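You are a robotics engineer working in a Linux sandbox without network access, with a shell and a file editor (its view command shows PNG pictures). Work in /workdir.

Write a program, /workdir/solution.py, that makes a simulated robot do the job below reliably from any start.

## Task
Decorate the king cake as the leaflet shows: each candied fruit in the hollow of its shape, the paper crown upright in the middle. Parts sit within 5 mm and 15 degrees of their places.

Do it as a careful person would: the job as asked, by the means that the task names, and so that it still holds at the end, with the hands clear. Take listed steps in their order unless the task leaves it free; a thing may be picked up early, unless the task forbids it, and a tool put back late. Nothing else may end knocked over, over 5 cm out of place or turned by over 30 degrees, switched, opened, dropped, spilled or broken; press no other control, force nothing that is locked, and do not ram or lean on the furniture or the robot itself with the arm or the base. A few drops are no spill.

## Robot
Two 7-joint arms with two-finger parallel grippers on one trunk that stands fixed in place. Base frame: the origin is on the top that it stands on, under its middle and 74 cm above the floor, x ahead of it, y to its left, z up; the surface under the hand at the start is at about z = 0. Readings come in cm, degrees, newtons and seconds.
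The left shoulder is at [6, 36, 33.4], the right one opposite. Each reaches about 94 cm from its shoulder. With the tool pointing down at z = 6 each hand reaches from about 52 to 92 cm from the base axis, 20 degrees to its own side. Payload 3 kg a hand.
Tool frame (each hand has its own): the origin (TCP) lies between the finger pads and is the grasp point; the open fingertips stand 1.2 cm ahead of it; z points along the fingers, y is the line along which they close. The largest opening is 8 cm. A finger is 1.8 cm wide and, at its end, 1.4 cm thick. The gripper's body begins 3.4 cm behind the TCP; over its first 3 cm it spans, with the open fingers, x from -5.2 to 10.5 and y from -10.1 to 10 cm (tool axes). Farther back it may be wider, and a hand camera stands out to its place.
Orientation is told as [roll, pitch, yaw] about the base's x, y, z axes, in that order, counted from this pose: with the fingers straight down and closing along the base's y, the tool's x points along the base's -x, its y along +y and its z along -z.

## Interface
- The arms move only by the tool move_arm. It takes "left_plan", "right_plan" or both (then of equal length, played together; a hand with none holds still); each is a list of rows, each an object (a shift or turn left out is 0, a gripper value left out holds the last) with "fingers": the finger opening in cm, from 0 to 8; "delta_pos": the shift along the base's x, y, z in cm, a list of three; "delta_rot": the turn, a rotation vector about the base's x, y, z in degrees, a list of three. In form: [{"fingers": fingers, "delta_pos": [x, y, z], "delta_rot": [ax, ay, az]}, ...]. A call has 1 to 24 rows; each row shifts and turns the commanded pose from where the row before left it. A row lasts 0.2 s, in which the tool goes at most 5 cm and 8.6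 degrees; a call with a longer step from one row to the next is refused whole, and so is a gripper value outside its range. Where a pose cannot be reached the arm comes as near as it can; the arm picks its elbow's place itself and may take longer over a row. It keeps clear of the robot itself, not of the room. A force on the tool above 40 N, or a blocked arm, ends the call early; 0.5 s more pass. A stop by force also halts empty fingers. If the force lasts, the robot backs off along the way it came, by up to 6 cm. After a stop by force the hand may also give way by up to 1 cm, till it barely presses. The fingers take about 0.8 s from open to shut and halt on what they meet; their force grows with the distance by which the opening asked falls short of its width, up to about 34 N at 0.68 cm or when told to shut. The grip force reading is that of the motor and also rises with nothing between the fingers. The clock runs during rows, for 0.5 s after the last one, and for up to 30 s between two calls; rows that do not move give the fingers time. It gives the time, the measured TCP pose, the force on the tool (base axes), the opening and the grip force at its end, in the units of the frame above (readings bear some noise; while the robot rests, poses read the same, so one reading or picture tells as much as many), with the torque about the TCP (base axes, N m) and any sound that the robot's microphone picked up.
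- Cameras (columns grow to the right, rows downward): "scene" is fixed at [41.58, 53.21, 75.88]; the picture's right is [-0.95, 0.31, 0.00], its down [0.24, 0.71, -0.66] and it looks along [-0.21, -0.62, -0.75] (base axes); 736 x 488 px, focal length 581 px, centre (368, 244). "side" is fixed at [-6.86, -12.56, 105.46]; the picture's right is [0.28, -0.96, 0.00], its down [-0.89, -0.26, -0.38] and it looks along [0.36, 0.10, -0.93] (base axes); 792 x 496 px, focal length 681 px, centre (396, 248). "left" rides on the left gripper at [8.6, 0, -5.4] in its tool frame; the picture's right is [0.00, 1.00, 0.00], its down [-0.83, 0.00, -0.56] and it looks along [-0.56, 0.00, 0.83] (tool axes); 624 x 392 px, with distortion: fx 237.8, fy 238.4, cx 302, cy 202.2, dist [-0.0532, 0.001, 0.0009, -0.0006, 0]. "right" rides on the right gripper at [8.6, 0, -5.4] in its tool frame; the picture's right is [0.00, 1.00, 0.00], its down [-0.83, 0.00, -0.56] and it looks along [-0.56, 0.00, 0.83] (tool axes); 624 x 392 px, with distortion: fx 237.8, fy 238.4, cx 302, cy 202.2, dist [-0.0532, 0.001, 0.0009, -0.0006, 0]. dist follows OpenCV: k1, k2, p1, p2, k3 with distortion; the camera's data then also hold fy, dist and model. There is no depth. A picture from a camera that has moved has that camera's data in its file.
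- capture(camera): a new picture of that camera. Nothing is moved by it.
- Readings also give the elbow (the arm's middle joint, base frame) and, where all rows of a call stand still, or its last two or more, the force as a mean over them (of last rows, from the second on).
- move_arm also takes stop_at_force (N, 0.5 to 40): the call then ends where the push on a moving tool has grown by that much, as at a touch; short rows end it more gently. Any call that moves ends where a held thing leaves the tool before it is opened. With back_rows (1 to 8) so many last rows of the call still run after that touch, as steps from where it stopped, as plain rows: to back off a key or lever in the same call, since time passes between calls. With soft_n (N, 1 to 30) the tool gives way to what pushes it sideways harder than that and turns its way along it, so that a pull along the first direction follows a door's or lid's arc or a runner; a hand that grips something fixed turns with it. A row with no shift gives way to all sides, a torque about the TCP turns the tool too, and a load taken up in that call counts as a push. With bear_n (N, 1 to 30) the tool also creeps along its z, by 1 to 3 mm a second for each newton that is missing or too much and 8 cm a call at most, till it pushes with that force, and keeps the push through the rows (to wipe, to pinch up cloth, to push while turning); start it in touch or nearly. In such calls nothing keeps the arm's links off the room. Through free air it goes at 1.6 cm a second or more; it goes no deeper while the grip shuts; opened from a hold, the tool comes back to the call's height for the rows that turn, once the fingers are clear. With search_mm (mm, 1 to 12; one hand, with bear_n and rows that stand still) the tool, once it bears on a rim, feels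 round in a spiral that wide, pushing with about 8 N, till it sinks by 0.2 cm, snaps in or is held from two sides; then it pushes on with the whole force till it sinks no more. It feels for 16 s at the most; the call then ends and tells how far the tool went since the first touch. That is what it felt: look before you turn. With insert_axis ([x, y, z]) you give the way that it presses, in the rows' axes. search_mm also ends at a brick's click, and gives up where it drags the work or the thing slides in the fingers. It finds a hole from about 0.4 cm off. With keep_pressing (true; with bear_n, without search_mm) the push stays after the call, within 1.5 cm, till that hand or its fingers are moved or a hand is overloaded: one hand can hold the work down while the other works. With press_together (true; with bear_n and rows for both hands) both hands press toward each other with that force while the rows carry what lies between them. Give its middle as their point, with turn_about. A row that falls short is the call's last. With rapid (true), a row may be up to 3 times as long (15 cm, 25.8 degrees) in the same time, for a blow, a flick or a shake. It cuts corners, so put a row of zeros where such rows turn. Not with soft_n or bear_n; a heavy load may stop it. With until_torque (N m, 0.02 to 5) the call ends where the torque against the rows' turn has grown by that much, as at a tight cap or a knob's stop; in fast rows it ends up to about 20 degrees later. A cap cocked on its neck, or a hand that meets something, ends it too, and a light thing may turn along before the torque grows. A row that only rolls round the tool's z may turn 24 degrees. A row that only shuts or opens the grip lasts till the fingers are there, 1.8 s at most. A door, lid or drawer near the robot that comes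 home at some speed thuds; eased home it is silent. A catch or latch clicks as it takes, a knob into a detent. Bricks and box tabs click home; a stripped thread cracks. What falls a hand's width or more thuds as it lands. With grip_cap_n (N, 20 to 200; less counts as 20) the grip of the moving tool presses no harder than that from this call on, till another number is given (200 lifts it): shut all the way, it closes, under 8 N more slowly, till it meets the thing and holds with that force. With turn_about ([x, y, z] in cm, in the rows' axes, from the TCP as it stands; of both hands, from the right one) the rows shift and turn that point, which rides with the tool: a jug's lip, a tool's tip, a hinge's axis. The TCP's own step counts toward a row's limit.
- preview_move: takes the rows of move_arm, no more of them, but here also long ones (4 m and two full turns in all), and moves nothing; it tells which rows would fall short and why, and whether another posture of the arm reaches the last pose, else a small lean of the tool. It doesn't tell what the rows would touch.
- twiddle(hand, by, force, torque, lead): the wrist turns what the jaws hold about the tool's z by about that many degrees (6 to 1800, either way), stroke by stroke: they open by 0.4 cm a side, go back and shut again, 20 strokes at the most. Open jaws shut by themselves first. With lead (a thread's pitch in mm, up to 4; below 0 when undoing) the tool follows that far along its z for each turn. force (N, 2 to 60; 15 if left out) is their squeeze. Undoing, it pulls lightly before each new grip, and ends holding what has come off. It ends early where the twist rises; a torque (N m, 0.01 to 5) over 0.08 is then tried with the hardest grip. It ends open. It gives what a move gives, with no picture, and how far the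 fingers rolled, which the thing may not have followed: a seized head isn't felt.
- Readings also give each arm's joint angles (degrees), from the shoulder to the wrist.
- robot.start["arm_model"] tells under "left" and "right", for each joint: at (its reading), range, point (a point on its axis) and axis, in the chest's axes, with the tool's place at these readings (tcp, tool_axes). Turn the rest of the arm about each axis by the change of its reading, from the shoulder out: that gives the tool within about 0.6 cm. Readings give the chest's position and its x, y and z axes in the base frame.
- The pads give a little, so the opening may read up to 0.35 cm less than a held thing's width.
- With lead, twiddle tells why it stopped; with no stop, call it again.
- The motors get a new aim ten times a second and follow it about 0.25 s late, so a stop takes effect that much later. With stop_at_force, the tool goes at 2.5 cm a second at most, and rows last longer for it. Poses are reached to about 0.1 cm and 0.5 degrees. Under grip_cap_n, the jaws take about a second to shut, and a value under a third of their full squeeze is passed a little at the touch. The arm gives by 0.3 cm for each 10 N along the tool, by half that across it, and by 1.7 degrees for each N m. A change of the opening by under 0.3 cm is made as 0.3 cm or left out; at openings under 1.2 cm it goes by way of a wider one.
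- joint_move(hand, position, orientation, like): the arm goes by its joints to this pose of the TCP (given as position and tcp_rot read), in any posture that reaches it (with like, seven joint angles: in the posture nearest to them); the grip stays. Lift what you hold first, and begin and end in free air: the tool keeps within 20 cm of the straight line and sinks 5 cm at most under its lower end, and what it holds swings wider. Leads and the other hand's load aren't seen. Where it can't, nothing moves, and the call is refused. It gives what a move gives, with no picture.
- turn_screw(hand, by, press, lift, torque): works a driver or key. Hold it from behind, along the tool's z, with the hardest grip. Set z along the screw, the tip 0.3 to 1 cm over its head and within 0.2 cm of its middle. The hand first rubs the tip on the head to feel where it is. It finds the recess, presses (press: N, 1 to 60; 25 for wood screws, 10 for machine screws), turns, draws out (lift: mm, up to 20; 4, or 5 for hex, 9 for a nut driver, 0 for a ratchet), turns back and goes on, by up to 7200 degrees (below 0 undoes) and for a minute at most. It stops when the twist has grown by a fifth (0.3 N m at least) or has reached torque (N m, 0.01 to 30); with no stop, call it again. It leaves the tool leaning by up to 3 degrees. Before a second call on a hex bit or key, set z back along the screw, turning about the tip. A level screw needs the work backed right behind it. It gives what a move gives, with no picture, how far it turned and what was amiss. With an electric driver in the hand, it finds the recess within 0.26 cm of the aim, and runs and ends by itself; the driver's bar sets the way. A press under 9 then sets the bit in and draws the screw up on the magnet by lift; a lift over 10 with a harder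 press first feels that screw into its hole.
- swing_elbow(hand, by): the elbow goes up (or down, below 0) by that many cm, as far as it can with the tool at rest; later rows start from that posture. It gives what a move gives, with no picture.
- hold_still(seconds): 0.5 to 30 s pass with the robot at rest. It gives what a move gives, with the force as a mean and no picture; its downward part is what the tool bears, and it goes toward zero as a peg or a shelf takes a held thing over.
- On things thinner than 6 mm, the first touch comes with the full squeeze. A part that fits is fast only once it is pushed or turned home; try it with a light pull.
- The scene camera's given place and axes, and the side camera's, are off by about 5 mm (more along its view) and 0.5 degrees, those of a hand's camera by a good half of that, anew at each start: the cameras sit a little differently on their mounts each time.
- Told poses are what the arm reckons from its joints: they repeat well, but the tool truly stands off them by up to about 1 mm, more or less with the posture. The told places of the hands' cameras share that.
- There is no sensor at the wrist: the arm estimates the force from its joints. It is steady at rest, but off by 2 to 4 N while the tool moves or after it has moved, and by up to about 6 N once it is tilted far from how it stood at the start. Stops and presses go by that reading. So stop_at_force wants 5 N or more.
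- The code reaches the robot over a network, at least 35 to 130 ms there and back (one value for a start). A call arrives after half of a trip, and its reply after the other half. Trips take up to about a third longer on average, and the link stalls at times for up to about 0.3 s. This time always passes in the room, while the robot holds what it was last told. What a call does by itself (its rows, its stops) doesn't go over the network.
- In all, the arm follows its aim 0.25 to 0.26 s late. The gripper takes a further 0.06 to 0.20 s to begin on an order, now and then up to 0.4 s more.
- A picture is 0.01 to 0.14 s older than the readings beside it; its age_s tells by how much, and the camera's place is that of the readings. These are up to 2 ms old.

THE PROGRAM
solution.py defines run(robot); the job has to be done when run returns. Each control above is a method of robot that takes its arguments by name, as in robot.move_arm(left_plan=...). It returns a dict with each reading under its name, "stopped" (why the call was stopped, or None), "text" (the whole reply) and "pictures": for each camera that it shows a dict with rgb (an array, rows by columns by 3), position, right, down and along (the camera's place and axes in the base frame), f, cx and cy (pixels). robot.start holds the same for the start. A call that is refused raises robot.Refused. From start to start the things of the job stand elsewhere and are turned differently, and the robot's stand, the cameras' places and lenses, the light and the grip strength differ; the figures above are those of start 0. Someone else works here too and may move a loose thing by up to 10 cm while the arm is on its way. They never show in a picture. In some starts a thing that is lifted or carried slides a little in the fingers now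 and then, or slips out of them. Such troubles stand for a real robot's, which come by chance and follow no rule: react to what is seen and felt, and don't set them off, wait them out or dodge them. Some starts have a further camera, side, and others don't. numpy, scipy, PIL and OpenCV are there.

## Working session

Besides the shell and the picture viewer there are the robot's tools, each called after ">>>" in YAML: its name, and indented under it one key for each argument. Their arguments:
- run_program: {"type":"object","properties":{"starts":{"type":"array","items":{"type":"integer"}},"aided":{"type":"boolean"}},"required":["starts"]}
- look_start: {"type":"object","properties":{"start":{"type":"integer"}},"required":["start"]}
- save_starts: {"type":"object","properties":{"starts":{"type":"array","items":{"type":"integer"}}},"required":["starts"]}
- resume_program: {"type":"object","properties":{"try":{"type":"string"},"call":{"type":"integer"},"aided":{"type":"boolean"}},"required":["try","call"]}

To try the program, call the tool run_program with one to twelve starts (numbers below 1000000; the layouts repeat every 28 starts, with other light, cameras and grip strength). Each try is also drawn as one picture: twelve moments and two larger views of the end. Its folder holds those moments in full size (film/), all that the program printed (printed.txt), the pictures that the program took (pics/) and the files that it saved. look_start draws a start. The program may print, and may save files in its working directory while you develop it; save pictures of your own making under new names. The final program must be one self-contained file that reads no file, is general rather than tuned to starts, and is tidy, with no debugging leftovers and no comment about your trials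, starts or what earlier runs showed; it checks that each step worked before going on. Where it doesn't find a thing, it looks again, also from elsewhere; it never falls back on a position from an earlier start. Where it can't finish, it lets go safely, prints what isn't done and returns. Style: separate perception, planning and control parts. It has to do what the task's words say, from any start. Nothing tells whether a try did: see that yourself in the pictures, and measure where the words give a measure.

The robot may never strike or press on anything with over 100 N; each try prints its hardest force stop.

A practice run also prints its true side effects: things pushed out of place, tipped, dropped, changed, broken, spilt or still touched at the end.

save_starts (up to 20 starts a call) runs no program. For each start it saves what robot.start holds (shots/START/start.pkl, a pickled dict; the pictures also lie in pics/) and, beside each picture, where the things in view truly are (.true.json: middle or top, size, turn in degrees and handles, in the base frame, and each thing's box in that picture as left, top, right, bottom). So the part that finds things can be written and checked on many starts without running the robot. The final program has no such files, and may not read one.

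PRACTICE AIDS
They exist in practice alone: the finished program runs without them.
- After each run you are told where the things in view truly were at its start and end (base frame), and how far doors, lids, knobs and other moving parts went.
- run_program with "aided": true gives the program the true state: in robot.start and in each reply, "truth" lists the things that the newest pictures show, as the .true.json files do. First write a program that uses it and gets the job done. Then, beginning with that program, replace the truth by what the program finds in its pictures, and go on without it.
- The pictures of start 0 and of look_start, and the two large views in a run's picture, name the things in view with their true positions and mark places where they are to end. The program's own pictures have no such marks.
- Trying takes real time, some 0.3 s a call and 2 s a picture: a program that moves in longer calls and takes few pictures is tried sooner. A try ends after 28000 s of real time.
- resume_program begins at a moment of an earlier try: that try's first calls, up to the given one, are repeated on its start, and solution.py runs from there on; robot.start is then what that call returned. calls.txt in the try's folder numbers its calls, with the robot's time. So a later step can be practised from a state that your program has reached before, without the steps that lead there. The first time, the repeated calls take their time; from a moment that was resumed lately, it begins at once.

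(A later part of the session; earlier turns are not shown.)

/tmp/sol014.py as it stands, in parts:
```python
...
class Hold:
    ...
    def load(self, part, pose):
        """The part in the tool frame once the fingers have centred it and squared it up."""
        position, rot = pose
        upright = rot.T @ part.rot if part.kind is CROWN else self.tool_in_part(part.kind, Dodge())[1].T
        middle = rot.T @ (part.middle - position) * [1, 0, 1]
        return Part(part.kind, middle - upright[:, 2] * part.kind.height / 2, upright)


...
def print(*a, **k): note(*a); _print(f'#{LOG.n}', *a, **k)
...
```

```bash
cd /workdir && cat dev/hooks.py dev/ed.py dev/notes.py dev/state.py dev/gx.py dev/showlog.py dev/refusals.py dev/grips.py; cat solution.py | head -60
```

```text
# ---------------- development hooks (never part of the final program) ----------------
import pickle, sys, time, traceback
np.set_printoptions(precision=2, suppress=True, linewidth=200)
KINDS = {'candied orange': ORANGE, 'candied cherry': CHERRY, 'candied fig': FIG, 'candied pumpkin strip': STRIP, 'paper crown': CROWN}

class Logged:
    def __init__(s, robot):
        s.r = robot; s.start = robot.start; s.Refused = robot.Refused; s.n = 0; s.log = []; s.last = robot.start; s.truth = robot.start.get('truth'); s.notes = []
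    def __getattr__(s, name):
        def call(**kw):
            stack = [f.name for f in traceback.extract_stack()[:-1] if not f.name.startswith(('<', '_'))]
            s.n += 1
            try: r = getattr(s.r, name)(**kw)
            except s.Refused as e:
                s.log.append(dict(n=s.n, name=name, kw=kw, stack=stack, refused=str(e))); raise
            if name != 'capture': s.last = r
            else: s.truth = r.get('truth')
            e = dict(n=s.n, name=name, kw=kw, stack=stack, truth=r.get('truth'), read={k: v for k, v in s.last.items() if k not in ('pictures', 'truth', 'arm_model')})
            if name == 'capture': e['cam'] = {k: v for k, v in r['pictures'][kw['camera']].items() if k != 'rgb'}
            e['scene'] = _snap(); s.log.append(e)
            return r
        return call

def true_part(t):
    c = np.array(t['centre'], float); k = KINDS[t['name']]
    return Part(k, c - k.height / 2 * UP, turn_z(np.radians(t['yaw'])))

def _traced(cls, name, show):
    plain = getattr(cls, name)
    def f(self, *a, **k):
        r = plain(self, *a, **k); show(self, r, *a); return r
    setattr(cls, name, f)
def note(*a, **k): LOG.notes.append((LOG.n, ' '.join(str(x) for x in a)))
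_print = print
def print(*a, **k): note(*a); _print(f'#{LOG.n}', *a, **k)
_traced(Job, 'choose_transfer', lambda j, t, k: note(f"{k.name[:6]} {t.pick.hold.hand[0]}{t.pick.hold.lean_degrees:+d}{'E' * t.pick.hold.by_ends} c{t.cost:.0f} {t.part.foot[:2]}"))
_traced(Hands, 'grip_gently', lambda h, r, hand, w: note(f"grip {h.opening(hand)} {h.squeeze(hand)}N"))
def _placed(j, r, hand, seat, reach):
    p = j.scene.parts[-1]; note('off', p.middle - seat.middle, round(np.degrees(p.misfit(seat)[1])))
_traced(Job, 'set_down', _placed)
_traced(Job, 'examine', lambda j, r, p: print('examined', p.kind.name, p in j.scene.parts, *[np.round(x, 2) for x in min(p.misfit(s) for s in j.scene.seats)]))
def _held(e, r, view, pose, load):
    if r is not load: note('held', None if r is None else r.middle - load.middle)
_traced(Perception, 'measure_held', _held)
def _survey(j, r):
    s = j.scene; note('cake', s.cake.xy, round(np.degrees(s.cake.yaw), 1), 'dishes', len(s.dishes), 'leaflet', len(s.leaflets), 'edges', np.array([s.far_edge, s.right_edge, s.left_edge]) - s.cake.xy[[0, 1, 1]], 'parts', len(s.parts), j.planner.working_hands)
_traced(Job, 'survey', _survey)
def _snap():
    s = JOB.scene
    return dict(parts=[(p.kind.name, p.foot.copy(), p.rot.copy(), p.doubt) for p in s.parts], cake=s.cake and (s.cake.xy.copy(), s.cake.yaw), dishes=[(d.xy, d.yaw) for d in s.dishes], leaflets=[(d.xy, d.yaw) for d in s.leaflets],
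                edges=(s.far_edge, s.right_edge, s.left_edge), corr={k: v.copy() for k, v in JOB.eyes.corrections.items()}, loads={h: (p.kind.name, p.foot.copy(), p.rot.copy()) for h, p in JOB.loads.items()})

def run(robot):
    global LOG, JOB
    LOG = Logged(robot); t0 = time.process_time()
    JOB = Job(LOG)
    try: JOB.run()
    except Exception: traceback.print_exc(file=sys.stdout)
    finally:
        print('pics', sum(e['name'] == 'capture' for e in LOG.log), 'cpu', round(time.process_time() - t0), 'sim', LOG.last['time_s'])
        pickle.dump(dict(log=LOG.log, notes=LOG.notes, end=_snap(), start={k: v for k, v in robot.start.items() if k != 'pictures'}), open('log.pkl', 'wb'))
def sub(path, old, new):
    s=open(path).read(); assert s.count(old)==1,(path,old,s.count(old)); open(path,'w').write(s.replace(old,new))
def cut(path, start, end, new):
    s=open(path).read(); assert s.count(start)==1,(path,start,s.count(start)); i=s.index(start); j=s.index(end,i+1) if end else len(s); open(path,'w').write(s[:i]+new+s[j:])
A='/workdir/src/a_common.py'; B='/workdir/src/b_perception.py'; C='/workdir/src/c_planning.py'; D='/workdir/src/d_control.py'; J='/workdir/src/e_job.py'
import pickle,sys,glob
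for r in sorted(sum([glob.glob('/workdir/runs/'+a) for a in sys.argv[1:]],[])):
    D=pickle.load(open(r+'/log.pkl','rb')); print('==',r[14:],end='')
    for n,t in D['notes']:
        print(('\n#%d '%n if t[:4] not in ('grip','off ','held') else ' | ')+t,end='')
    print()
import sys,time,pickle; sys.path.insert(0,'/workdir/dev')
import lib,data,cv2,numpy as np
from dataclasses import replace
S=lib.load(); np.set_printoptions(precision=2,suppress=True,linewidth=200)
K={'candied orange':S.ORANGE,'candied cherry':S.CHERRY,'candied fig':S.FIG,'candied pumpkin strip':S.STRIP,'paper crown':S.CROWN}
N={k.name:k for k in S.LEAFLET_STEPS}
def tpart(t):
    k=K[t['name']]; return S.Part(k,np.array([*t['centre'][:2],t['foot_top_z'][0]]),S.turn_z(np.radians(t['yaw'])))
_c={}
def run(r):
    if r not in _c: _c[r]=data.run(r)
    return _c[r]
def restore(st,c):
    s=c['scene']; sc=S.Scene()
    if s['cake']: sc.put_cake(S.Flat(*s['cake']))
    sc.parts=[S.Part(N[n],f.copy(),R.copy(),d) for n,f,R,d in s['parts']]; sc.dishes=[S.Flat(*d) for d in s['dishes']]; sc.leaflets=[S.Flat(*d) for d in s['leaflets']]
    sc.far_edge,sc.right_edge,sc.left_edge=s['edges']; E=S.Perception(sc,st)
    for k,v in s['corr'].items(): E.corrections[k][:]=v
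    E.loads={h:S.Part(N[n],f,R) for h,(n,f,R) in s['loads'].items()}
    return sc,E,(E.view(c['pic'],c['camera'],c['read']) if 'pic' in c else None)
def at(r,n):
    st,C=run(r); c=next(c for c in C if c['n']>=n); return (c,)+restore(st,c)
def image(v,z=1.): return cv2.resize(np.uint8(S.colours(v.logs[0])+.5)[:,:,::-1].copy(),None,fx=z,fy=z,interpolation=cv2.INTER_CUBIC)
def dots(im,v,P,z=1.,col=(255,255,0)):
    for u in v.project(P): cv2.circle(im,tuple(np.int32((u+.5)*z)),1,col,-1)
def crop(v,point,outlines=(),text='',half=75,z=2,gain=1):
    im=cv2.convertScaleAbs(image(v,z),alpha=gain)
    for o,col in zip(outlines,[(255,255,0),(255,0,255),(0,255,0)]*9): dots(im,v,o,z,col)
    im=cv2.getRectSubPix(im,(int(2*half*z),)*2,tuple(np.clip(v.project(point),0,[623,391])*z))
    for i,t in enumerate(text.split('\n')): cv2.putText(im,t,(2,14+15*i),0,.45,(0,255,255))
    return im
def sheet(ims,cols=4,path='/workdir/dev/t.png'):
    ims=list(ims); cols=min(cols,len(ims))
    while len(ims)%cols: ims.append(ims[0]*0)
    cv2.imwrite(path,np.vstack([np.hstack(ims[i:i+cols]) for i in range(0,len(ims),cols)]))
import pickle,sys
L=pickle.load(open(f'/workdir/runs/{sys.argv[1]}/log.pkl','rb'))
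for k,o in L.items():
    print(k.ljust(15),' '.join('%.2f/%.0f%s%s%s'%(b[0],b[1],'S' if b[3] else '','' if b[2]<1.35 else '(%.1f)'%b[2],'' if abs(c[1]-b[1])<1.5 else '>%.0f'%c[1]) for a,b,c in o))
    if len(sys.argv)>2: print('   open'.ljust(15),' '.join('%.2f'%a[0] for a,b,c in o))
import pickle,sys,numpy as np
L=pickle.load(open(f'runs/{sys.argv[1]}/log.pkl','rb'))['log']; a,b=int(sys.argv[2]),int(sys.argv[3])
for e in L:
    if not a<=e['n']<=b: continue
    kw=e['kw']; h=kw.get('hand') or kw.get('camera') or ('left' if 'left_plan' in kw else 'right')
    st='/'.join(x for x in e['stack'] if x not in('run','call','f','do_step','picture'))[-42:]
    if 'refused' in e: print(e['n'],e['name'],st,'REFUSED',np.round(kw.get('position',0),1),np.round(kw.get('orientation',0)),np.round(kw.get('like',0)),e['refused'][:60]); continue
    r=e['read']
    if e['name']=='capture': print(e['n'],'cap',h,st); continue
    print(e['n'],e['name'][:5],h[0],st,r['time_s'],r[h+'_position'],r[h+'_tcp_rot'],'F',r[h+'_ft_force'],'o',r[h+'_opening'],r[h+'_grip_force'],[round(x) for x in r[h+'_joint angles']],r['stopped'] or '', [l for l in r['text'].split('\n') if 'sound' in l or 'heard' in l] or '')
import pickle,sys,numpy as np
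sys.path.insert(0,'dev'); import lib; S=lib.load()
np.set_printoptions(precision=0,suppress=True,linewidth=200)
import glob
rows=[]
for r in sorted(sum([glob.glob('runs/'+a) for a in sys.argv[1:]],[])):
    try: D=pickle.load(open(r+'/log.pkl','rb')); L=D['log']; st=D['start']; arms={h:S.Arm(st,h) for h in S.HANDS}
    except Exception as e: continue
    last=st
    for e in L:
        if e['name']=='joint_move':
            h=e['kw']['hand']; o=S.other_hand(h)
            q0=np.array(last[h+'_joint angles']); q1=np.array(e['kw']['like']); qo=np.array(last[o+'_joint angles'])
            way=np.radians(np.linspace(q0,q1,20))
            c,rad,tcp,tool=arms[h].balls(way); co,ro,_,_=arms[o].balls(np.radians(qo))
            g=(np.linalg.norm(c[:,:,None]-co[0][None,None],axis=3)-rad[:,None]-ro)
            i=np.unravel_index(g.argmin(),g.shape)
            P=np.concatenate([c,tcp[:,None]+S.HAND_CORNERS@tool.transpose(0,2,1)],1); R=np.append(rad,np.zeros(5))
            pole=[ (s.distance(P.copy())-R) for s in S.room_solids(S.Scene())[1:4]]; base=[(s.distance(P.copy())-R) for s in S.base_solids(arms[o])]
            pm=min(p.min() for p in pole); bm=min(b.min() for b in base)
            ref='refused' in e
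            miss=0 if ref else np.linalg.norm(np.array(e['read'][h+'_position'])-e['kw']['position'])
            dq=0 if ref else np.abs(np.array(e['read'][h+'_joint angles'])-q1).max()
            rows.append((ref,g.min(),pm,bm,S.Planner.fold_gaps(c,rad,tcp,tool).min()))
            if ref or miss>.5 or dq>8: print(r[5:],e['n'],'REF' if ref else 'miss %.1f dq %.0f'%(miss,dq),h[0],q0,'->',q1,'tcp',tcp[0],tcp[-1],'gap %.1f'%g.min(),[int(x) for x in i],'pole %.1f base %.1f'%(pm,bm),'fold %.1f'%rows[-1][-1])
        if 'read' in e: last=e['read']
A=np.array(rows); ok=A[A[:,0]==0]
print(len(A),'accepted: smallest gaps',*[np.sort(ok[:,k])[:10].round(1).tolist() for k in (1,2,3,4)],sep='\n')
import pickle,sys,glob,numpy as np
for r in sorted(sum([glob.glob('/workdir/runs/'+a) for a in sys.argv[1:]],[])):
    try: D=pickle.load(open(r+'/log.pkl','rb')); L=D['log']
    except Exception: continue
    last=None; out=[]
    for e in L:
        if 'refused' in e: continue
        if e['name']=='move_arm' and 'grip_gently' in e['stack']:
            h='left' if 'left_plan' in e['kw'] else 'right'; a=e['kw'][h+'_plan'][-1].get('fingers'); R=e['read']
            if a is not None and a<last[h+'_opening']: out.append('%s%.2f>%.2f=%.2f %.0fN %.1fs%s'%(h[0],last[h+'_opening'],a,R[h+'_opening'],R[h+'_grip_force'],R['time_s']-last['time_s'],'S' if R['stopped'] else ''))
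        last=e['read']
    print(r[14:],' | '.join(out))
import pickle
def run(robot):
    h='right'; t=[robot.start['time_s']]; LOG={}
    def rd(r):
        dt=r['time_s']-t[0]; t[0]=r['time_s']
        return (r[h+'_opening'],r[h+'_grip_force'],round(dt,1),bool(r['stopped']))
    def call(rows,**kw): return rd(robot.move_arm(right_plan=rows,**kw))
    def test(name,rows,w0=3.3,n=16,**kw):
        o=[]
        for k in range(n):
            a=call([{'fingers':w0}]); b=call(rows,**kw); c=rd(robot.hold_still(seconds=0.5)); o.append((a,b,c))
        LOG[name]=o
    for w in (1.98,1.94,1.90,1.86,1.82,1.78,1.74,1.70,1.62): test('A%s'%w,[{'fingers':w}])
    for w0 in (2.5,2.9,3.7,4.1): test('A1.82 from %s'%w0,[{'fingers':1.82}],w0)
    call([{'fingers':3.3}]); pickle.dump(LOG,open('log.pkl','wb'))
```

```bash
cd /workdir && sed -n 300,385p src/c_planning.py; ls runs; python3 dev/gx.py 015_start37 1 2>&1 | head -40; python3 dev/grips.py '014*'
```

```text
    tool: np.ndarray
    opening: float
    posture: np.ndarray
    cost: float

    def pose(self, target):
        return target.foot + target.rot @ self.tcp, target.rot @ self.tool

    def release_pose(self, load, seat):
        """The pose that puts a held part over the seat's middle, and no deeper than the seat."""
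        position, rot = self.pose(seat)
        miss = seat.middle - (position + rot @ load.middle)
        return position + [miss[0], miss[1], max(miss[2], 0)], rot


@dataclass
class Transfer:
    part: Part
    seat: Part
    pick: Reach
    place: Reach

    @property
    def cost(self):
        return self.pick.hold.cost() + self.pick.cost + self.place.cost


def hover_over(position, kind):
    """The point over the given TCP position from which it is approached."""
    level = HOVER + (2.2 if kind is CROWN else 0.0)
    return position + np.maximum(level - position[..., 2:], 3.5) * UP


def release_opening(kind, span):
    return span + (0.3 if kind is CROWN else 0.6)


def gap_cost(gap):
    return np.where(gap > 0, 3 * np.clip(1 - gap / 1.5, 0, None) ** 2, np.inf)


class Planner:
    """Finds holds, postures and routes that keep clear of everything in the scene."""

    def __init__(self, start, scene):
        self.scene = scene
        self.arms = {hand: Arm(start, hand) for hand in HANDS}
        self.mounts = {hand: camera_mount(start, hand) for hand in HANDS}
        self.rest = {}
        self.working_hands = list(HANDS)
        self.shunned = {hand: np.zeros((0, 7)) for hand in HANDS}

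    # ---- clearance -------------------------------------------------------------------

    def obstacles(self, without=None):
        parts = [part_solid(part) for part in self.scene.parts if part is not without]
        bases = [solid for arm in self.arms.values() for solid in base_solids(arm)]
        return room_solids(self.scene) + rim_solids(self.scene) + parts + bases

    def surroundings(self, without=None):
        return self.obstacles(without) + floor_solids(self.scene)

    def arm_solids(self, hand, posture):
        """An arm at rest, with the distance that the robot keeps from it."""
        centres, radii, tcp, tool = self.arms[hand].balls(posture)
        radii = radii + np.where(np.arange(len(radii)) < 2, 9.0, 5.2)
        solids = [Solid(centre, np.zeros(3), radius, roomy=3) for centre, radius in zip(centres[0], radii)]
        return solids + [Solid(tcp[0] + tool[0] @ [4, 0, -4.5], np.array([7.5, 10, 5.5]), 5.2, tool[0], roomy=3)]

    @staticmethod
    def hand_gaps(solids, position, rot, points):
        return gaps(solids, position[:, None] + points @ rot.transpose(0, 2, 1))

    def arm_gaps(self, hand, q, other, points=None, without=None):
        """Least gap of the links, and of the given tool points, with the other arm at rest."""
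        centres, radii, tcp, tool = self.arms[hand].balls(q)
        rival = self.arm_solids(other_hand(hand), other) if other is not None else []
        solids = self.surroundings(without) + rival
        least = np.minimum(gaps(room_solids(self.scene) + rival, centres[:, :UPPER_BALLS], radii[:UPPER_BALLS]),
                           gaps(solids, centres[:, UPPER_BALLS:], radii[UPPER_BALLS:]))
        least = np.minimum(least, self.fold_gaps(centres, radii, tcp, tool))
        if points is None:
            return np.minimum(least, self.hand_gaps(rival, tcp, tool, HAND_CORNERS))
        return np.minimum(least, self.hand_gaps(solids, tcp, tool, points))

    @staticmethod
003_start0
004_start0
005_start1
005_start12
005_start17
006_start21
007_start0
008_start0
009_start0
009_start19
010_start0
011_start0
012_start0
013_start0
013_start1
013_start18
013_start9
014_start28
014_start31
014_start37
014_start49
015_start37
A1.98           1.89/5 1.76/23 2.02/1 1.91/5 1.91/5 1.76/22 2.02/2 1.76/23 2.02/1 1.76/23 2.02/1 1.91/5 1.78/23 2.02/1 1.78/22 2.02/1
   open         3.32 3.30 3.28 3.32 3.32 3.32 3.28 3.32 3.28 3.32 3.28 3.32 3.32 3.28 3.32 3.28
A1.94           1.97/2 1.76/27 1.89/5 1.97/2 1.76/26 1.89/6 1.97/2 1.76/26 1.89/6 1.97/2 1.91/6 1.97/2 1.91/6 1.97/2 1.76/26 1.91/6(1.4)
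   open         3.32 3.28 3.25 3.30 3.28 3.25 3.30 3.28 3.25 3.30 3.28 3.32 3.28 3.32 3.28 3.25
A1.9            1.74/27S 1.74/26 1.74/27S 1.74/26 1.74/27 1.74/27 1.74/27S 1.74/26 1.76/27 1.74/26 1.74/27S 1.74/27 1.74/27S 1.74/27 1.74/27 1.74/27
   open         3.32 3.34 3.34 3.34 3.34 3.34 3.34 3.34 3.34 3.34 3.34 3.34 3.34 3.34 3.34 3.34
A1.86           1.93/3 1.93/3 1.93/3 1.93/3 1.93/3 1.93/3 1.93/3 1.93/3 1.93/3 1.93/3 1.93/3 1.93/4 1.93/3 1.93/3 1.93/3 1.93/4
   open         3.34 3.34 3.34 3.34 3.34 3.34 3.34 3.34 3.34 3.34 3.34 3.34 3.34 3.34 3.34 3.34
A1.82           1.89/6 1.91/4 1.87/11>4 1.85/11>30 1.89/3 1.89/3 1.89/3 1.89/3 1.89/3 1.89/3 1.89/3 1.89/3 1.89/3 1.89/3 1.89/3 1.89/3
   open         3.34 3.28 3.32 3.32 3.30 3.30 3.30 3.30 3.30 3.30 3.30 3.30 3.30 3.30 3.30 3.30
A1.78           1.68/30S(1.5) 1.68/26S 1.68/30S 1.68/26S(1.5) 1.68/26S 1.78/25>30 1.76/27 1.68/26S(1.4) 1.74/26 1.68/26S 1.76/27 1.70/25S 1.68/30S(1.4) 1.68/26S 1.78/27 1.70/25S
   open         3.30 3.30 3.30 3.28 3.30 3.30 3.28 3.30 3.30 3.30 3.30 3.30 3.30 3.30 3.30 3.30
A1.74           1.85/4 1.83/7(1.4) 1.83/7 1.83/7 1.83/7 1.83/7 1.83/7 1.83/7 1.83/6 1.83/7 1.83/7 1.83/8(1.4) 1.83/6 1.83/7 1.83/7 1.83/7
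   open         3.30 3.25 3.32 3.32 3.32 3.32 3.32 3.34 3.34 3.34 3.32 3.32 3.32 3.34 3.34 3.34
A1.7            1.83/7 1.81/6(1.7) 1.81/7 1.83/7(1.7) 1.81/6(1.6) 1.83/7 1.83/6(1.7) 1.83/6(1.6) 1.83/6(1.7) 1.83/6(1.6) 1.83/6(1.5) 1.83/7 1.83/6(1.6) 1.83/6(1.6) 1.83/7(1.7) 1.81/7
   open         3.34 3.34 3.32 3.32 3.32 3.32 3.32 3.32 3.32 3.32 3.32 3.34 3.32 3.34 3.34 3.34
A1.62           1.78/9(1.6) 1.78/10 1.78/11 1.78/10 1.78/10 1.81/9(1.7) 1.81/10(1.7) 1.78/9(1.6) 1.78/9(1.5) 1.81/9(1.5) 1.78/11 1.81/9(1.5) 1.81/10 1.78/9(1.7) 1.78/10 1.76/10
   open         3.32 3.28 3.28 3.30 3.30 3.30 3.30 3.30 3.30 3.30 3.30 3.30 3.30 3.30 3.30 3.30
A1.82 from 2.5  1.87/3 1.70/24S 1.68/24S 1.89/2 1.87/2 1.87/2 1.87/3 1.87/3 1.87/3 1.87/3 1.87/3 1.87/3 1.87/3 1.87/3 1.87/3 1.87/3
   open         2.48 2.48 2.50 2.50 2.48 2.48 2.48 2.48 2.48 2.48 2.48 2.48 2.48 2.48 2.48 2.48
A1.82 from 2.9  1.87/3 1.87/3 1.87/3 1.87/3 1.87/3 1.87/3 1.87/3 1.87/3 1.87/3 1.87/3 1.87/2 1.87/3 1.87/3 1.87/3 1.87/3 1.87/3
   open         2.88 2.88 2.88 2.88 2.88 2.88 2.88 2.88 2.88 2.88 2.88 2.88 2.88 2.88 2.88 2.88
A1.82 from 3.7  1.87/3 1.87/3 1.87/3 1.87/2 1.87/3 1.87/3 1.87/3 1.87/3 1.87/3 1.87/4 1.87/3 1.87/3 1.70/24S 1.70/25S(1.4) 1.89/2 1.89/3
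   open         3.67 3.67 3.67 3.67 3.67 3.67 3.67 3.67 3.67 3.67 3.67 3.67 3.67 3.70 3.70 3.67
A1.82 from 4.1  1.87/3 1.87/3 1.87/3 1.87/3 1.87/4 1.87/3 1.87/3 1.87/3 1.70/24S 1.70/24S(1.6) 1.89/2 1.89/2 1.89/3 1.89/3 1.89/3 1.89/4
   open         4.07 4.07 4.07 4.07 4.07 4.07 4.07 4.07 4.05 4.12 4.09 4.07 4.07 4.07 4.07 4.07
014_start28 r3.28>1.82=1.91 5N 0.9s | l3.31>1.82=1.91 5N 1.0s | l3.31>1.82=1.94 5N 1.0s | l2.64>1.22=1.42 9N 1.0s | r2.61>1.22=1.42 9N 1.0s | r2.73>1.22=1.42 9N 1.0s | r4.12>2.62=2.70 3N 1.1s | r4.09>2.62=2.67 4N 1.0s | r4.09>2.62=2.67 4N 1.0s | r3.39>1.92=2.00 4N 1.0s | r3.39>1.92=2.00 4N 1.0s | r3.39>1.92=2.00 4N 1.0s | r6.90>5.42=5.45 2N 1.0s
014_start31 r3.25>1.82=1.93 5N 1.3s | l5.00>3.52=3.60 2N 1.3s | l2.70>1.22=1.43 6N 1.7s | l2.73>1.22=1.43 6N 1.1s | l2.73>1.22=1.43 6N 1.1s | l2.73>1.22=1.43 6N 1.1s | r2.62>1.22=1.43 7N 1.3s | r4.12>2.62=2.75 3N 1.1s | l4.12>2.62=2.75 2N 1.3s | l4.15>2.62=2.75 2N 1.1s | l3.45>1.92=2.02 3N 2.0s | l3.40>1.92=2.05 3N 1.3s | l3.35>1.92=1.98 2N 1.7s | r6.95>5.42=5.10 13N 1.4sS | l5.10>3.52=3.50 0N 1.1s | l5.10>3.34=3.40 2N 1.2s
014_start37 r3.30>1.82=1.89 7N 1.1s | r3.32>1.82=1.89 3N 1.9sS | l3.30>1.82=1.89 7N 1.2s | r2.60>1.22=1.41 12N 1.3s | r2.71>1.22=1.43 12N 1.1s | r2.73>1.22=1.43 12N 1.4s | r4.12>2.62=2.65 6N 1.3s | r4.14>2.62=2.29 18N 1.3sS | r4.12>2.62=2.62 0N 1.0s | r4.12>2.44=2.46 1N 1.0s | r4.18>2.62=2.67 0N 1.2s | r4.18>2.44=2.37 5N 1.4s | l4.09>2.62=2.67 5N 1.1s | l3.36>1.92=1.95 11N 1.0s | r3.36>1.92=2.90 0N 1.8sS | r3.40>1.74=1.83 3N 0.9s | r3.42>1.92=1.57 21N 1.8sS | l3.44>1.92=1.87 5N 1.2s | r3.42>1.92=1.93 0N 1.0s | r3.42>1.74=1.68 5N 1.2s | r6.93>5.42=5.33 4N 1.1s
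014_start49 r3.28>1.82=1.92 5N 1.8s | r3.30>1.82=1.95 4N 1.1s | r3.33>1.82=1.85 11N 1.3s | r2.63>1.22=1.41 10N 1.1s | r2.72>1.22=1.41 9N 1.1s | r2.69>1.22=1.41 10N 1.0s | r4.12>2.62=2.69 3N 1.1s | r4.09>2.62=2.70 4N 1.0s | r4.07>2.62=2.67 3N 1.1s | r3.37>1.92=2.02 4N 1.2s | r3.42>1.92=2.02 3N 1.3s | r3.42>1.92=2.03 3N 1.1s | r6.93>5.42=5.31 3N 1.3s
```

```bash
cd /workdir && ls runs/015_start37 runs/012_start0 runs/010_start0 | head -40; for r in 007_start0 008_start0 009_start0 010_start0 011_start0 012_start0; do echo == $r; grep -o 'grip_cap_n[^,]*\|twiddle' runs/$r/calls.txt | sort | uniq -c; python3 dev/gx.py $r 2>/dev/null | cut -c1-220 | head -14; done
```

```text
runs/010_start0:
calls.txt
film
film.png
printed.txt
solution.py

runs/012_start0:
calls.txt
film
film.png
log.pkl
printed.txt
solution.py

runs/015_start37:
calls.txt
film
film.png
log.pkl
pics
printed.txt
solution.py
== 007_start0
== 008_start0
== 009_start0
== 010_start0
== 011_start0
== 012_start0
```

```bash
cd /workdir && sed -n 1,12p runs/015_start37/calls.txt | cut -c1-200; python3 - <<'E'
import pickle
D=pickle.load(open('/workdir/runs/014_start37/log.pkl','rb'))
for e in D['log']:
    if 'read' in e and e['read'].get('stopped') and e['name']!='capture':
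        print(e['n'],e['name'],e['stack'][-3:],e['read']['stopped']); 
e=[e for e in D['log'] if 'read' in e and e['read'].get('stopped')][0]
print(e['read']['text'][:1500])
E
```

```text
1 1.0 s move_arm
2 1.1 s capture
3 2.1 s move_arm
4 2.1 s capture
5 3.8 s joint_move
6 6.9 s joint_move
7 10.4 s joint_move
8 10.5 s capture
9 10.6 s capture
10 10.7 s capture
11 10.8 s capture
12 14.3 s joint_move
47 move_arm ['pick_up', 'move', 'call'] stopped in row 2 (right hand): the held thing left the tool; the commanded pose is now the measured one
63 move_arm ['grip_gently', 'set_fingers', 'call'] stopped in row 1 (right hand): the held thing left the tool; the commanded pose is now the measured one
159 joint_move ['travel', 'joint_move', 'call'] stopped (right hand): the held thing left the tool; the commanded pose is now the measured one
177 move_arm ['grip_gently', 'set_fingers', 'call'] stopped in row 1 (right hand): the held thing left the tool; the commanded pose is now the measured one
242 move_arm ['pick_up', 'move', 'call'] stopped in row 1 (left hand): the held thing left the tool; the commanded pose is now the measured one
256 move_arm ['grip_gently', 'set_fingers', 'call'] stopped in row 1 (right hand): the held thing left the tool; the commanded pose is now the measured one
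276 move_arm ['grip_gently', 'set_fingers', 'call'] stopped in row 1 (right hand): the held thing left the tool; the commanded pose is now the measured one
time_s: 82.6
left_position: [49.31, 28.39, 35.99]
left_tcp_rot: [0.2, 0.0, 80.0]
left_ft_force: [-0.9, -0.6, -1.9]
left_moment: [-0.11, -0.09, 0.12]
left_opening: 8.0
left_grip_force: 0.0
left_joint angles: [9.6, -19.8, 0.4, 135.4, 0.2, 64.6, 89.8]
left_elbow: [3.08, 36.39, 65.89]
right_position: [32.15, -69.85, 5.2]
right_tcp_rot: [0.0, -10.1, 39.0]
right_ft_force: [-0.6, 0.5, 0.4]
right_moment: [0.13, -0.25, -0.1]
right_opening: 1.72
right_grip_force: 30.3
right_joint angles: [-55.8, 17.0, 4.2, 147.8, 30.5, 17.8, -120.0]
right_elbow: [16.1, -49.81, 61.2]
right joints allow a turn about the tool's z of: [260.0, -160.0]
chest position: [-0.0, 0.01, 33.4]
chest axes: [[1.0, 0.0, 0.0], [0.0, 1.0, 0.0], [0.0, 0.0, 1.0]]
stopped in row 2 (right hand): the held thing left the tool; the commanded pose is now the measured one
```

```bash
cd /workdir && grep -l 'grip_cap_n\|twiddle' runs/*/solution.py; for r in 007_start0 008_start0 009_start0 010_start0 011_start0 012_start0; do echo == $r; grep -n "test(\|grip_cap" runs/$r/solution.py | cut -c1-200 | head -8; head -c 900 runs/$r/printed.txt; done; python3 dev/showlog.py 014_start37 43 48 | cut -c1-230;  python3 dev/showlog.py 014_start37 155 161 | cut -c1-230; python3 dev/showlog.py 014_start37 240 243 | cut -c1-230
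```

```text
runs/004_start0/solution.py
runs/011_start0/solution.py
== 007_start0
right 1.8 [44.9, -35.96, 35.02] [-0.1, 0.0, 0.0] F [-0.7, -1.3, -0.8] open 8.02 0.1 q [-19.7, -30.4, 17.8, 144.6, 9.8, 64.9, -8.3] None []
left 3.4 [34.96, 10.0, 24.89] [-0.2, -0.2, 0.1] F [2.2, -0.6, 0.5] open 8.02 0.0 q [37.2, -21.0, 4.9, 154.2, 2.5, 46.5, 40.1] None []
L to rbase 4 0 0 (13, [15.4, -19.1, 4.0], "the arm would meet the robot's body", '0.0', '; no clear posture reaches the last pose from here')
L to rbase 4 -90 0 (14, [14.4, -20.6, 4.0], 'the arm would meet the other arm', '0.0', '; no clear posture reaches the last pose from here')
L to rbase 4 -90 -20 (16, [12.5, -23.3, 4.0], "the arm would meet the robot's body", '0.0', '; no clear posture reaches the last pose from here')
L to rbase 4 -90 -40 (16, [12.7, -23.1, 4.0], 'the arm would meet the other arm', '0.0', '; no clear posture reaches the last pose from here')
L to rbase 4 -45 -30 (13, [15.2, -19.3, 4.0], "the arm == 008_start0
left 1.2 [37.99, -5.01, 25.05] [-0.1, -0.2, 0.1] F [0.9, 2.1, -2.0] open 8.02 0.0 q [42.3, 1.1, 9.8, 130.2, -0.4, 48.6, 52.5] None []
left 2.6 [33.68, -7.98, 11.91] [0.1, 0.0, 0.1] F [-0.1, 2.6, -0.3] open 0.19 0.0 q [46.2, 16.3, 11.1, 133.5, -6.1, 30.8, 62.3] None []
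left 4.0 [33.7, -8.02, 9.04] [0.1, 0.1, 0.1] F [1.0, 0.9, 0.4] open 0.99 0.0 q [46.8, 20.3, 10.2, 133.0, -7.8, 27.3, 63.4] None []
left 6.0 [33.73, -8.03, 2.6] [0.1, 0.1, 0.1] F [0.3, 0.0, -0.3] open 0.99 0.1 q [49.0, 29.9, 7.3, 130.9, -10.8, 19.9, 65.6] None []
TOUCH [33.7 -8. ] 0 1.0 [(2.39, 0.2), (2.17, 0.5), (2.1, 4.0), (2.02, 1.3), (1.99, 26.1)]
left 12.1 [33.66, -7.93, 8.82] [0.3, -0.1, 0.2] F [1.4, 1.7, -1.5] open 0.99 0.0 q [47.4, 20.5, 9.7, 133.2, -8.0, 26.9, 63.8] None []
left 13.5 [33.7, -8.05, 8.99] [0.3, -0.1, 0.2] F [1.3, 1.8, -0.4] open 5.59 0.0 q [47.4, 20.4, 9.7, 132.9, -7.9, 27.3, 63.8] None []
left 14.7 [== 009_start0
#24 orange r+0 c1 [25.5 19.3] grip 1.98 2.5N off [-0.1  -0.07  0.05] 0
#42 orange r+20 c4 [ 35.6 -39.4] grip 1.94 2.6N off [ 0.1  -0.03  0.05] 0
#60 orange l+0 c2 [37.9 15.2] grip 1.71 29.3N off [ 0.1  -0.    0.05] 0
#79 pumpki l+10 c3 [ 28.4 -33.9] Trying again: joint_move was refused: it found no way there; nothing moved.
#82 pumpki l+10 c3 [ 28.4 -33.9] Trying again: joint_move was refused: it found no way there; nothing moved.
#84 pumpki l+10 c3 [ 28.4 -33.9] Trying again: joint_move was refused: it found no way there; nothing moved.
#86 pumpki l+10 c3 [ 28.4 -33.9] Trying again: joint_move was refused: it found no way there; nothing moved.
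#88 pumpki l+10 c3 [ 28.4 -33.9] Trying again: joint_move was refused: it found no way there; nothing moved.
#90 pumpki l+10 c3 [ 28.4 -33.9] Trying again: joint_move was refused: it found no way there; nothing moved.
#92 pumpki l+10 c3 [ 28.4 -33== 010_start0
free 2.73 [2.74, 2.74, 2.74, 2.74]
free 2.76 [2.74, 2.74, 2.74, 2.74]
free 2.79 [2.85, 2.85, 2.85, 2.85]
free 2.82 [2.85, 2.85, 2.85, 2.85]
free 2.85 [2.85, 2.85, 2.85, 2.85]
free 2.88 [2.85, 2.85, 2.85, 2.85]
3.3 2.04 2.05/0.2 2.05/0.1 2.05/0.0 2.05/0.0 2.05/0.0 2.05/0.2
3.3 2.0 2.05/0.0 2.05/0.1 2.05/0.0 2.05/0.1 2.05/0.1 2.05/0.0
3.3 1.98 1.98/1.9 2.01/0.8 1.90/6.1 2.01/0.6(5.6) 1.90/5.9 1.79/25.9
3.3 1.96 2.01/0.8 1.90/6.4 1.90/6.1 1.90/5.9 1.90/5.8 1.90/5.9
3.3 1.94 1.98/2.2 1.90/6.6 1.98/2.2 1.90/6.6 1.98/2.1 1.75/28.8(1.5)
3.3 1.92 1.86/6.1 1.94/2.4 1.86/6.7 1.94/2.5 1.86/5.6 1.94/2.5
3.3 1.9 1.94/2.9 1.71/28.8 1.86/6.9 1.94/2.3 1.86/6.5 1.94/2.2
3.3 1.85 1.94/3.3 1.94/3.2 1.94/3.6 1.94/3.3 1.94/3.2 1.94/3.3
2.4 2.04 2.01/0.0 2.01/0.0 2.01/0.1 2.01/0.0 2.01/0.2 2.01/0.0
2.4 2.0 2.01/0.1 2.01/0.1 2.01/0.0 2.01/0.1 2.01/0.1 2.01/0.0
2.4 1.98 2.01/0.0 2.01/0.1 2.01/0.1 2.01/0.1 2.01/== 011_start0
6:    def test(name,rows,w0=3.3,n=10,**kw):
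12:    for w in (1.85,1.8,1.7,1.6): test('A%s'%w,[{'fingers':w}])
14:        test('B%s'%w,[up(w,.02),up(w,-.02)],w0=2.6)
15:        test('B6%s'%w,[up(w,.02),up(w,-.02)]*3,w0=2.6)
16:        test('C%s'%w,[{'fingers':2.35},{'fingers':w}])
17:        test('G%s'%w,[up(2.63-(2.63-w)*(k+1)/14,.02*(-1)**k) for k in range(14)],w0=2.63)
18:        test('E%s'%w,[{'fingers':w}],soft_n=20)
19:    for w in (1.93,1.83,1.6): test('D%s'%w,[{'fingers':w}],grip_cap_n=20)
A1.85 1.94/3.9(1.1) 1.94/2.9(1.0) 1.94/3.1(1.0) 1.94/2.8(1.1) 1.94/3.3(1.2) 1.94/3.5(1.0) 1.94/4.0(1.0) 1.94/3.2(1.0) 1.94/3.2(1.0) 1.94/3.9(1.0)
A1.8 1.94/5.3(1.0) 1.90/5.2(1.6) 1.94/4.3(1.2) 1.90/7.4(1.0) 1.94/4.4(1.0) 1.90/7.2(1.0) 1.94/4.5(1.0) 1.90/7.1(1.0) 1.94/4.6(1.2) 1.86/12.5(1.0)
A1.7 1.86/7.6(1.0) 1.90/6.9(1.2) 1.90/6.7(1.1) 1.90/6.9(1.0) 1.90/6.3(1.6) 1.90/6.3(1.1) 1.90/6.6(1.2) 1.90/6.8(1.0) 1.90/6.9(1.0) 1.90/6.9(1.0)
A1.6 1.82/12.8(1.4) 1.82/12.3(1.0) 1.82/12.0(1.2) 1.82/11.9(1.0) 1.82/11.5(1.2) 1.82/11.7(1.0) 1.82/12.6(1.4) 1.82/12.4(1.0) 1.82/11.5(1.2) 1.82/12.4(1.1)
B1.93 1.98/2.4(1.2) 1.98/3.0(1.4) 1.71/29.7(1.6) 1.98/1.3(1.2) 1.86/6.1(1.4) 1.86/6.4(1.4) 1.86/5.7(1.2) 1.86/6.4(1.4) 1.86/6.2(1.5) 1.86/6.0(1.4)
B61.93 1.86/5.6(2.2) 1.86/6.2(2.4) 1.86/6.1(2.0) 1.86/6.5(2.2) 1.86/6.1(2.0) 1.86/6.7(2.2) 1.86/5.8(1.8) 1.86/5.4(2.2) 1.86/6.0(2.2) 1.86/6.4(2.3)
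C1.93 1.86/5.9== 012_start0
7:    def test(name,rows,w0=3.3,n=80,**kw):
13:    for w in (1.85,1.78,1.72): test('A%s'%w,[{'fingers':w}])
14:    test('A2.4-1.8',[{'fingers':1.8}],w0=2.4)
15:    test('E1.83',[{'fingers':1.83}],soft_n=20)
16:    test('C1.83',[{'fingers':2.35},{'fingers':1.83}])
A1.85 [(3, 48), (4, 32)] []
A1.78 [(4, 11), (5, 28), (6, 3), (7, 28), (8, 10)] []
A1.72 [(6, 24), (7, 55), (8, 1)] []
A2.4-1.8 [(2, 1), (3, 37), (4, 39), (5, 1), (6, 1), (12, 1)] []
E1.83 [(3, 45), (4, 35)] []
C1.83 [(3, 49), (4, 27), (26, 3), (27, 1)] [((1.67, 25.5, 1.4, True), (3.27, 0.0, 1.0, False)), ((1.71, 25.9, 1.5, True), (3.27, 0.0, 1.0, False)), ((1.71, 26.8, 1.5, True), (3.27, 0.1, 1.0, False)), ((1.71, 25.9, 1.5, True), (3.27, 0.0, 1.0, False))]
43 cap right decorate/bring/pick_up/sight/look
44 move_ r decorate/bring/pick_up/move 80.6 [32.19, -69.88, 2.07] [0.0, -10.2, 39.0] F [0.0, 0.1, 0.7] o 3.3 0.0 [-58, 23, 7, 146, 34, 14, -124]  
45 cap right decorate/bring/pick_up/look
46 move_ r rate/bring/pick_up/grip_gently/set_fingers 81.7 [32.19, -69.88, 2.09] [0.0, -10.2, 39.0] F [0.0, 0.1, 0.7] o 1.89 6.9 [-58, 23, 7, 146, 34, 14, -124]  
47 move_ r decorate/bring/pick_up/move 82.6 [32.15, -69.85, 5.2] [0.0, -10.1, 39.0] F [-0.6, 0.5, 0.4] o 1.72 30.3 [-56, 17, 4, 148, 30, 18, -120] stopped in row 2 (right hand): the held thing left the tool; the commanded pose is 
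48 joint r e/bring/deliver/set_down/travel/joint_move 84.7 [37.79, -45.15, 10.66] [-0.1, -10.0, 120.0] F [0.7, -1.4, -1.5] o 1.72 30.1 [-10, -4, -7, 164, 14, 28, -150]  
155 cap right decorate/bring/pick_up/look
156 move_ r rate/bring/pick_up/grip_gently/set_fingers 213.1 [35.91, -62.08, 2.21] [0.2, 30.1, -22.2] F [1.0, -1.5, -1.2] o 2.65 5.6 [-37, 27, -1, 134, -10, 49, -8]  
157 move_ r decorate/bring/pick_up/move 214.7 [35.9, -62.11, 10.66] [0.1, 30.0, -22.2] F [1.6, 0.3, -2.6] o 2.65 5.2 [-37, 14, -1, 136, -9, 59, -10]  
158 cap right decorate/bring/pick_up/look
159 joint r e/bring/deliver/set_down/travel/joint_move 217.1 [33.35, -42.8, 12.06] [-0.1, 29.9, 15.7] F [-0.4, -0.3, -1.4] o 2.65 4.8 [9, -4, -18, 159, -16, 54, -11] stopped (right hand): the held thing left the tool; the commande
160 move_ r decorate/bring/deliver/rise/move 217.9 [33.33, -42.88, 12.61] [-0.2, 29.9, 15.5] F [0.5, -0.7, -1.8] o 2.65 5.2 [9, -5, -18, 159, -16, 55, -11]  
161 cap right decorate/bring/deliver/look
240 cap left decorate/bring/pick_up/look
241 move_ l rate/bring/pick_up/grip_gently/set_fingers 312.6 [39.49, -9.19, 2.11] [0.0, 10.0, 45.0] F [-0.6, -3.0, 0.9] o 1.95 11.3 [46, 35, 7, 123, 16, 23, 82]  
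242 move_ l decorate/bring/pick_up/move 313.4 [39.49, -9.15, 2.79] [-0.2, 10.0, 45.0] F [-3.7, -2.2, -0.9] o 1.64 20.3 [46, 34, 7, 123, 16, 23, 82] stopped in row 1 (left hand): the held thing left the tool; the commanded pose is 
243 joint l e/bring/deliver/set_down/travel/joint_move 315.1 [33.64, -29.85, 10.59] [0.0, 9.9, 45.2] F [0.0, 0.1, -1.9] o 1.93 0.0 [61, 43, 6, 90, 8, 44, 105]  
```

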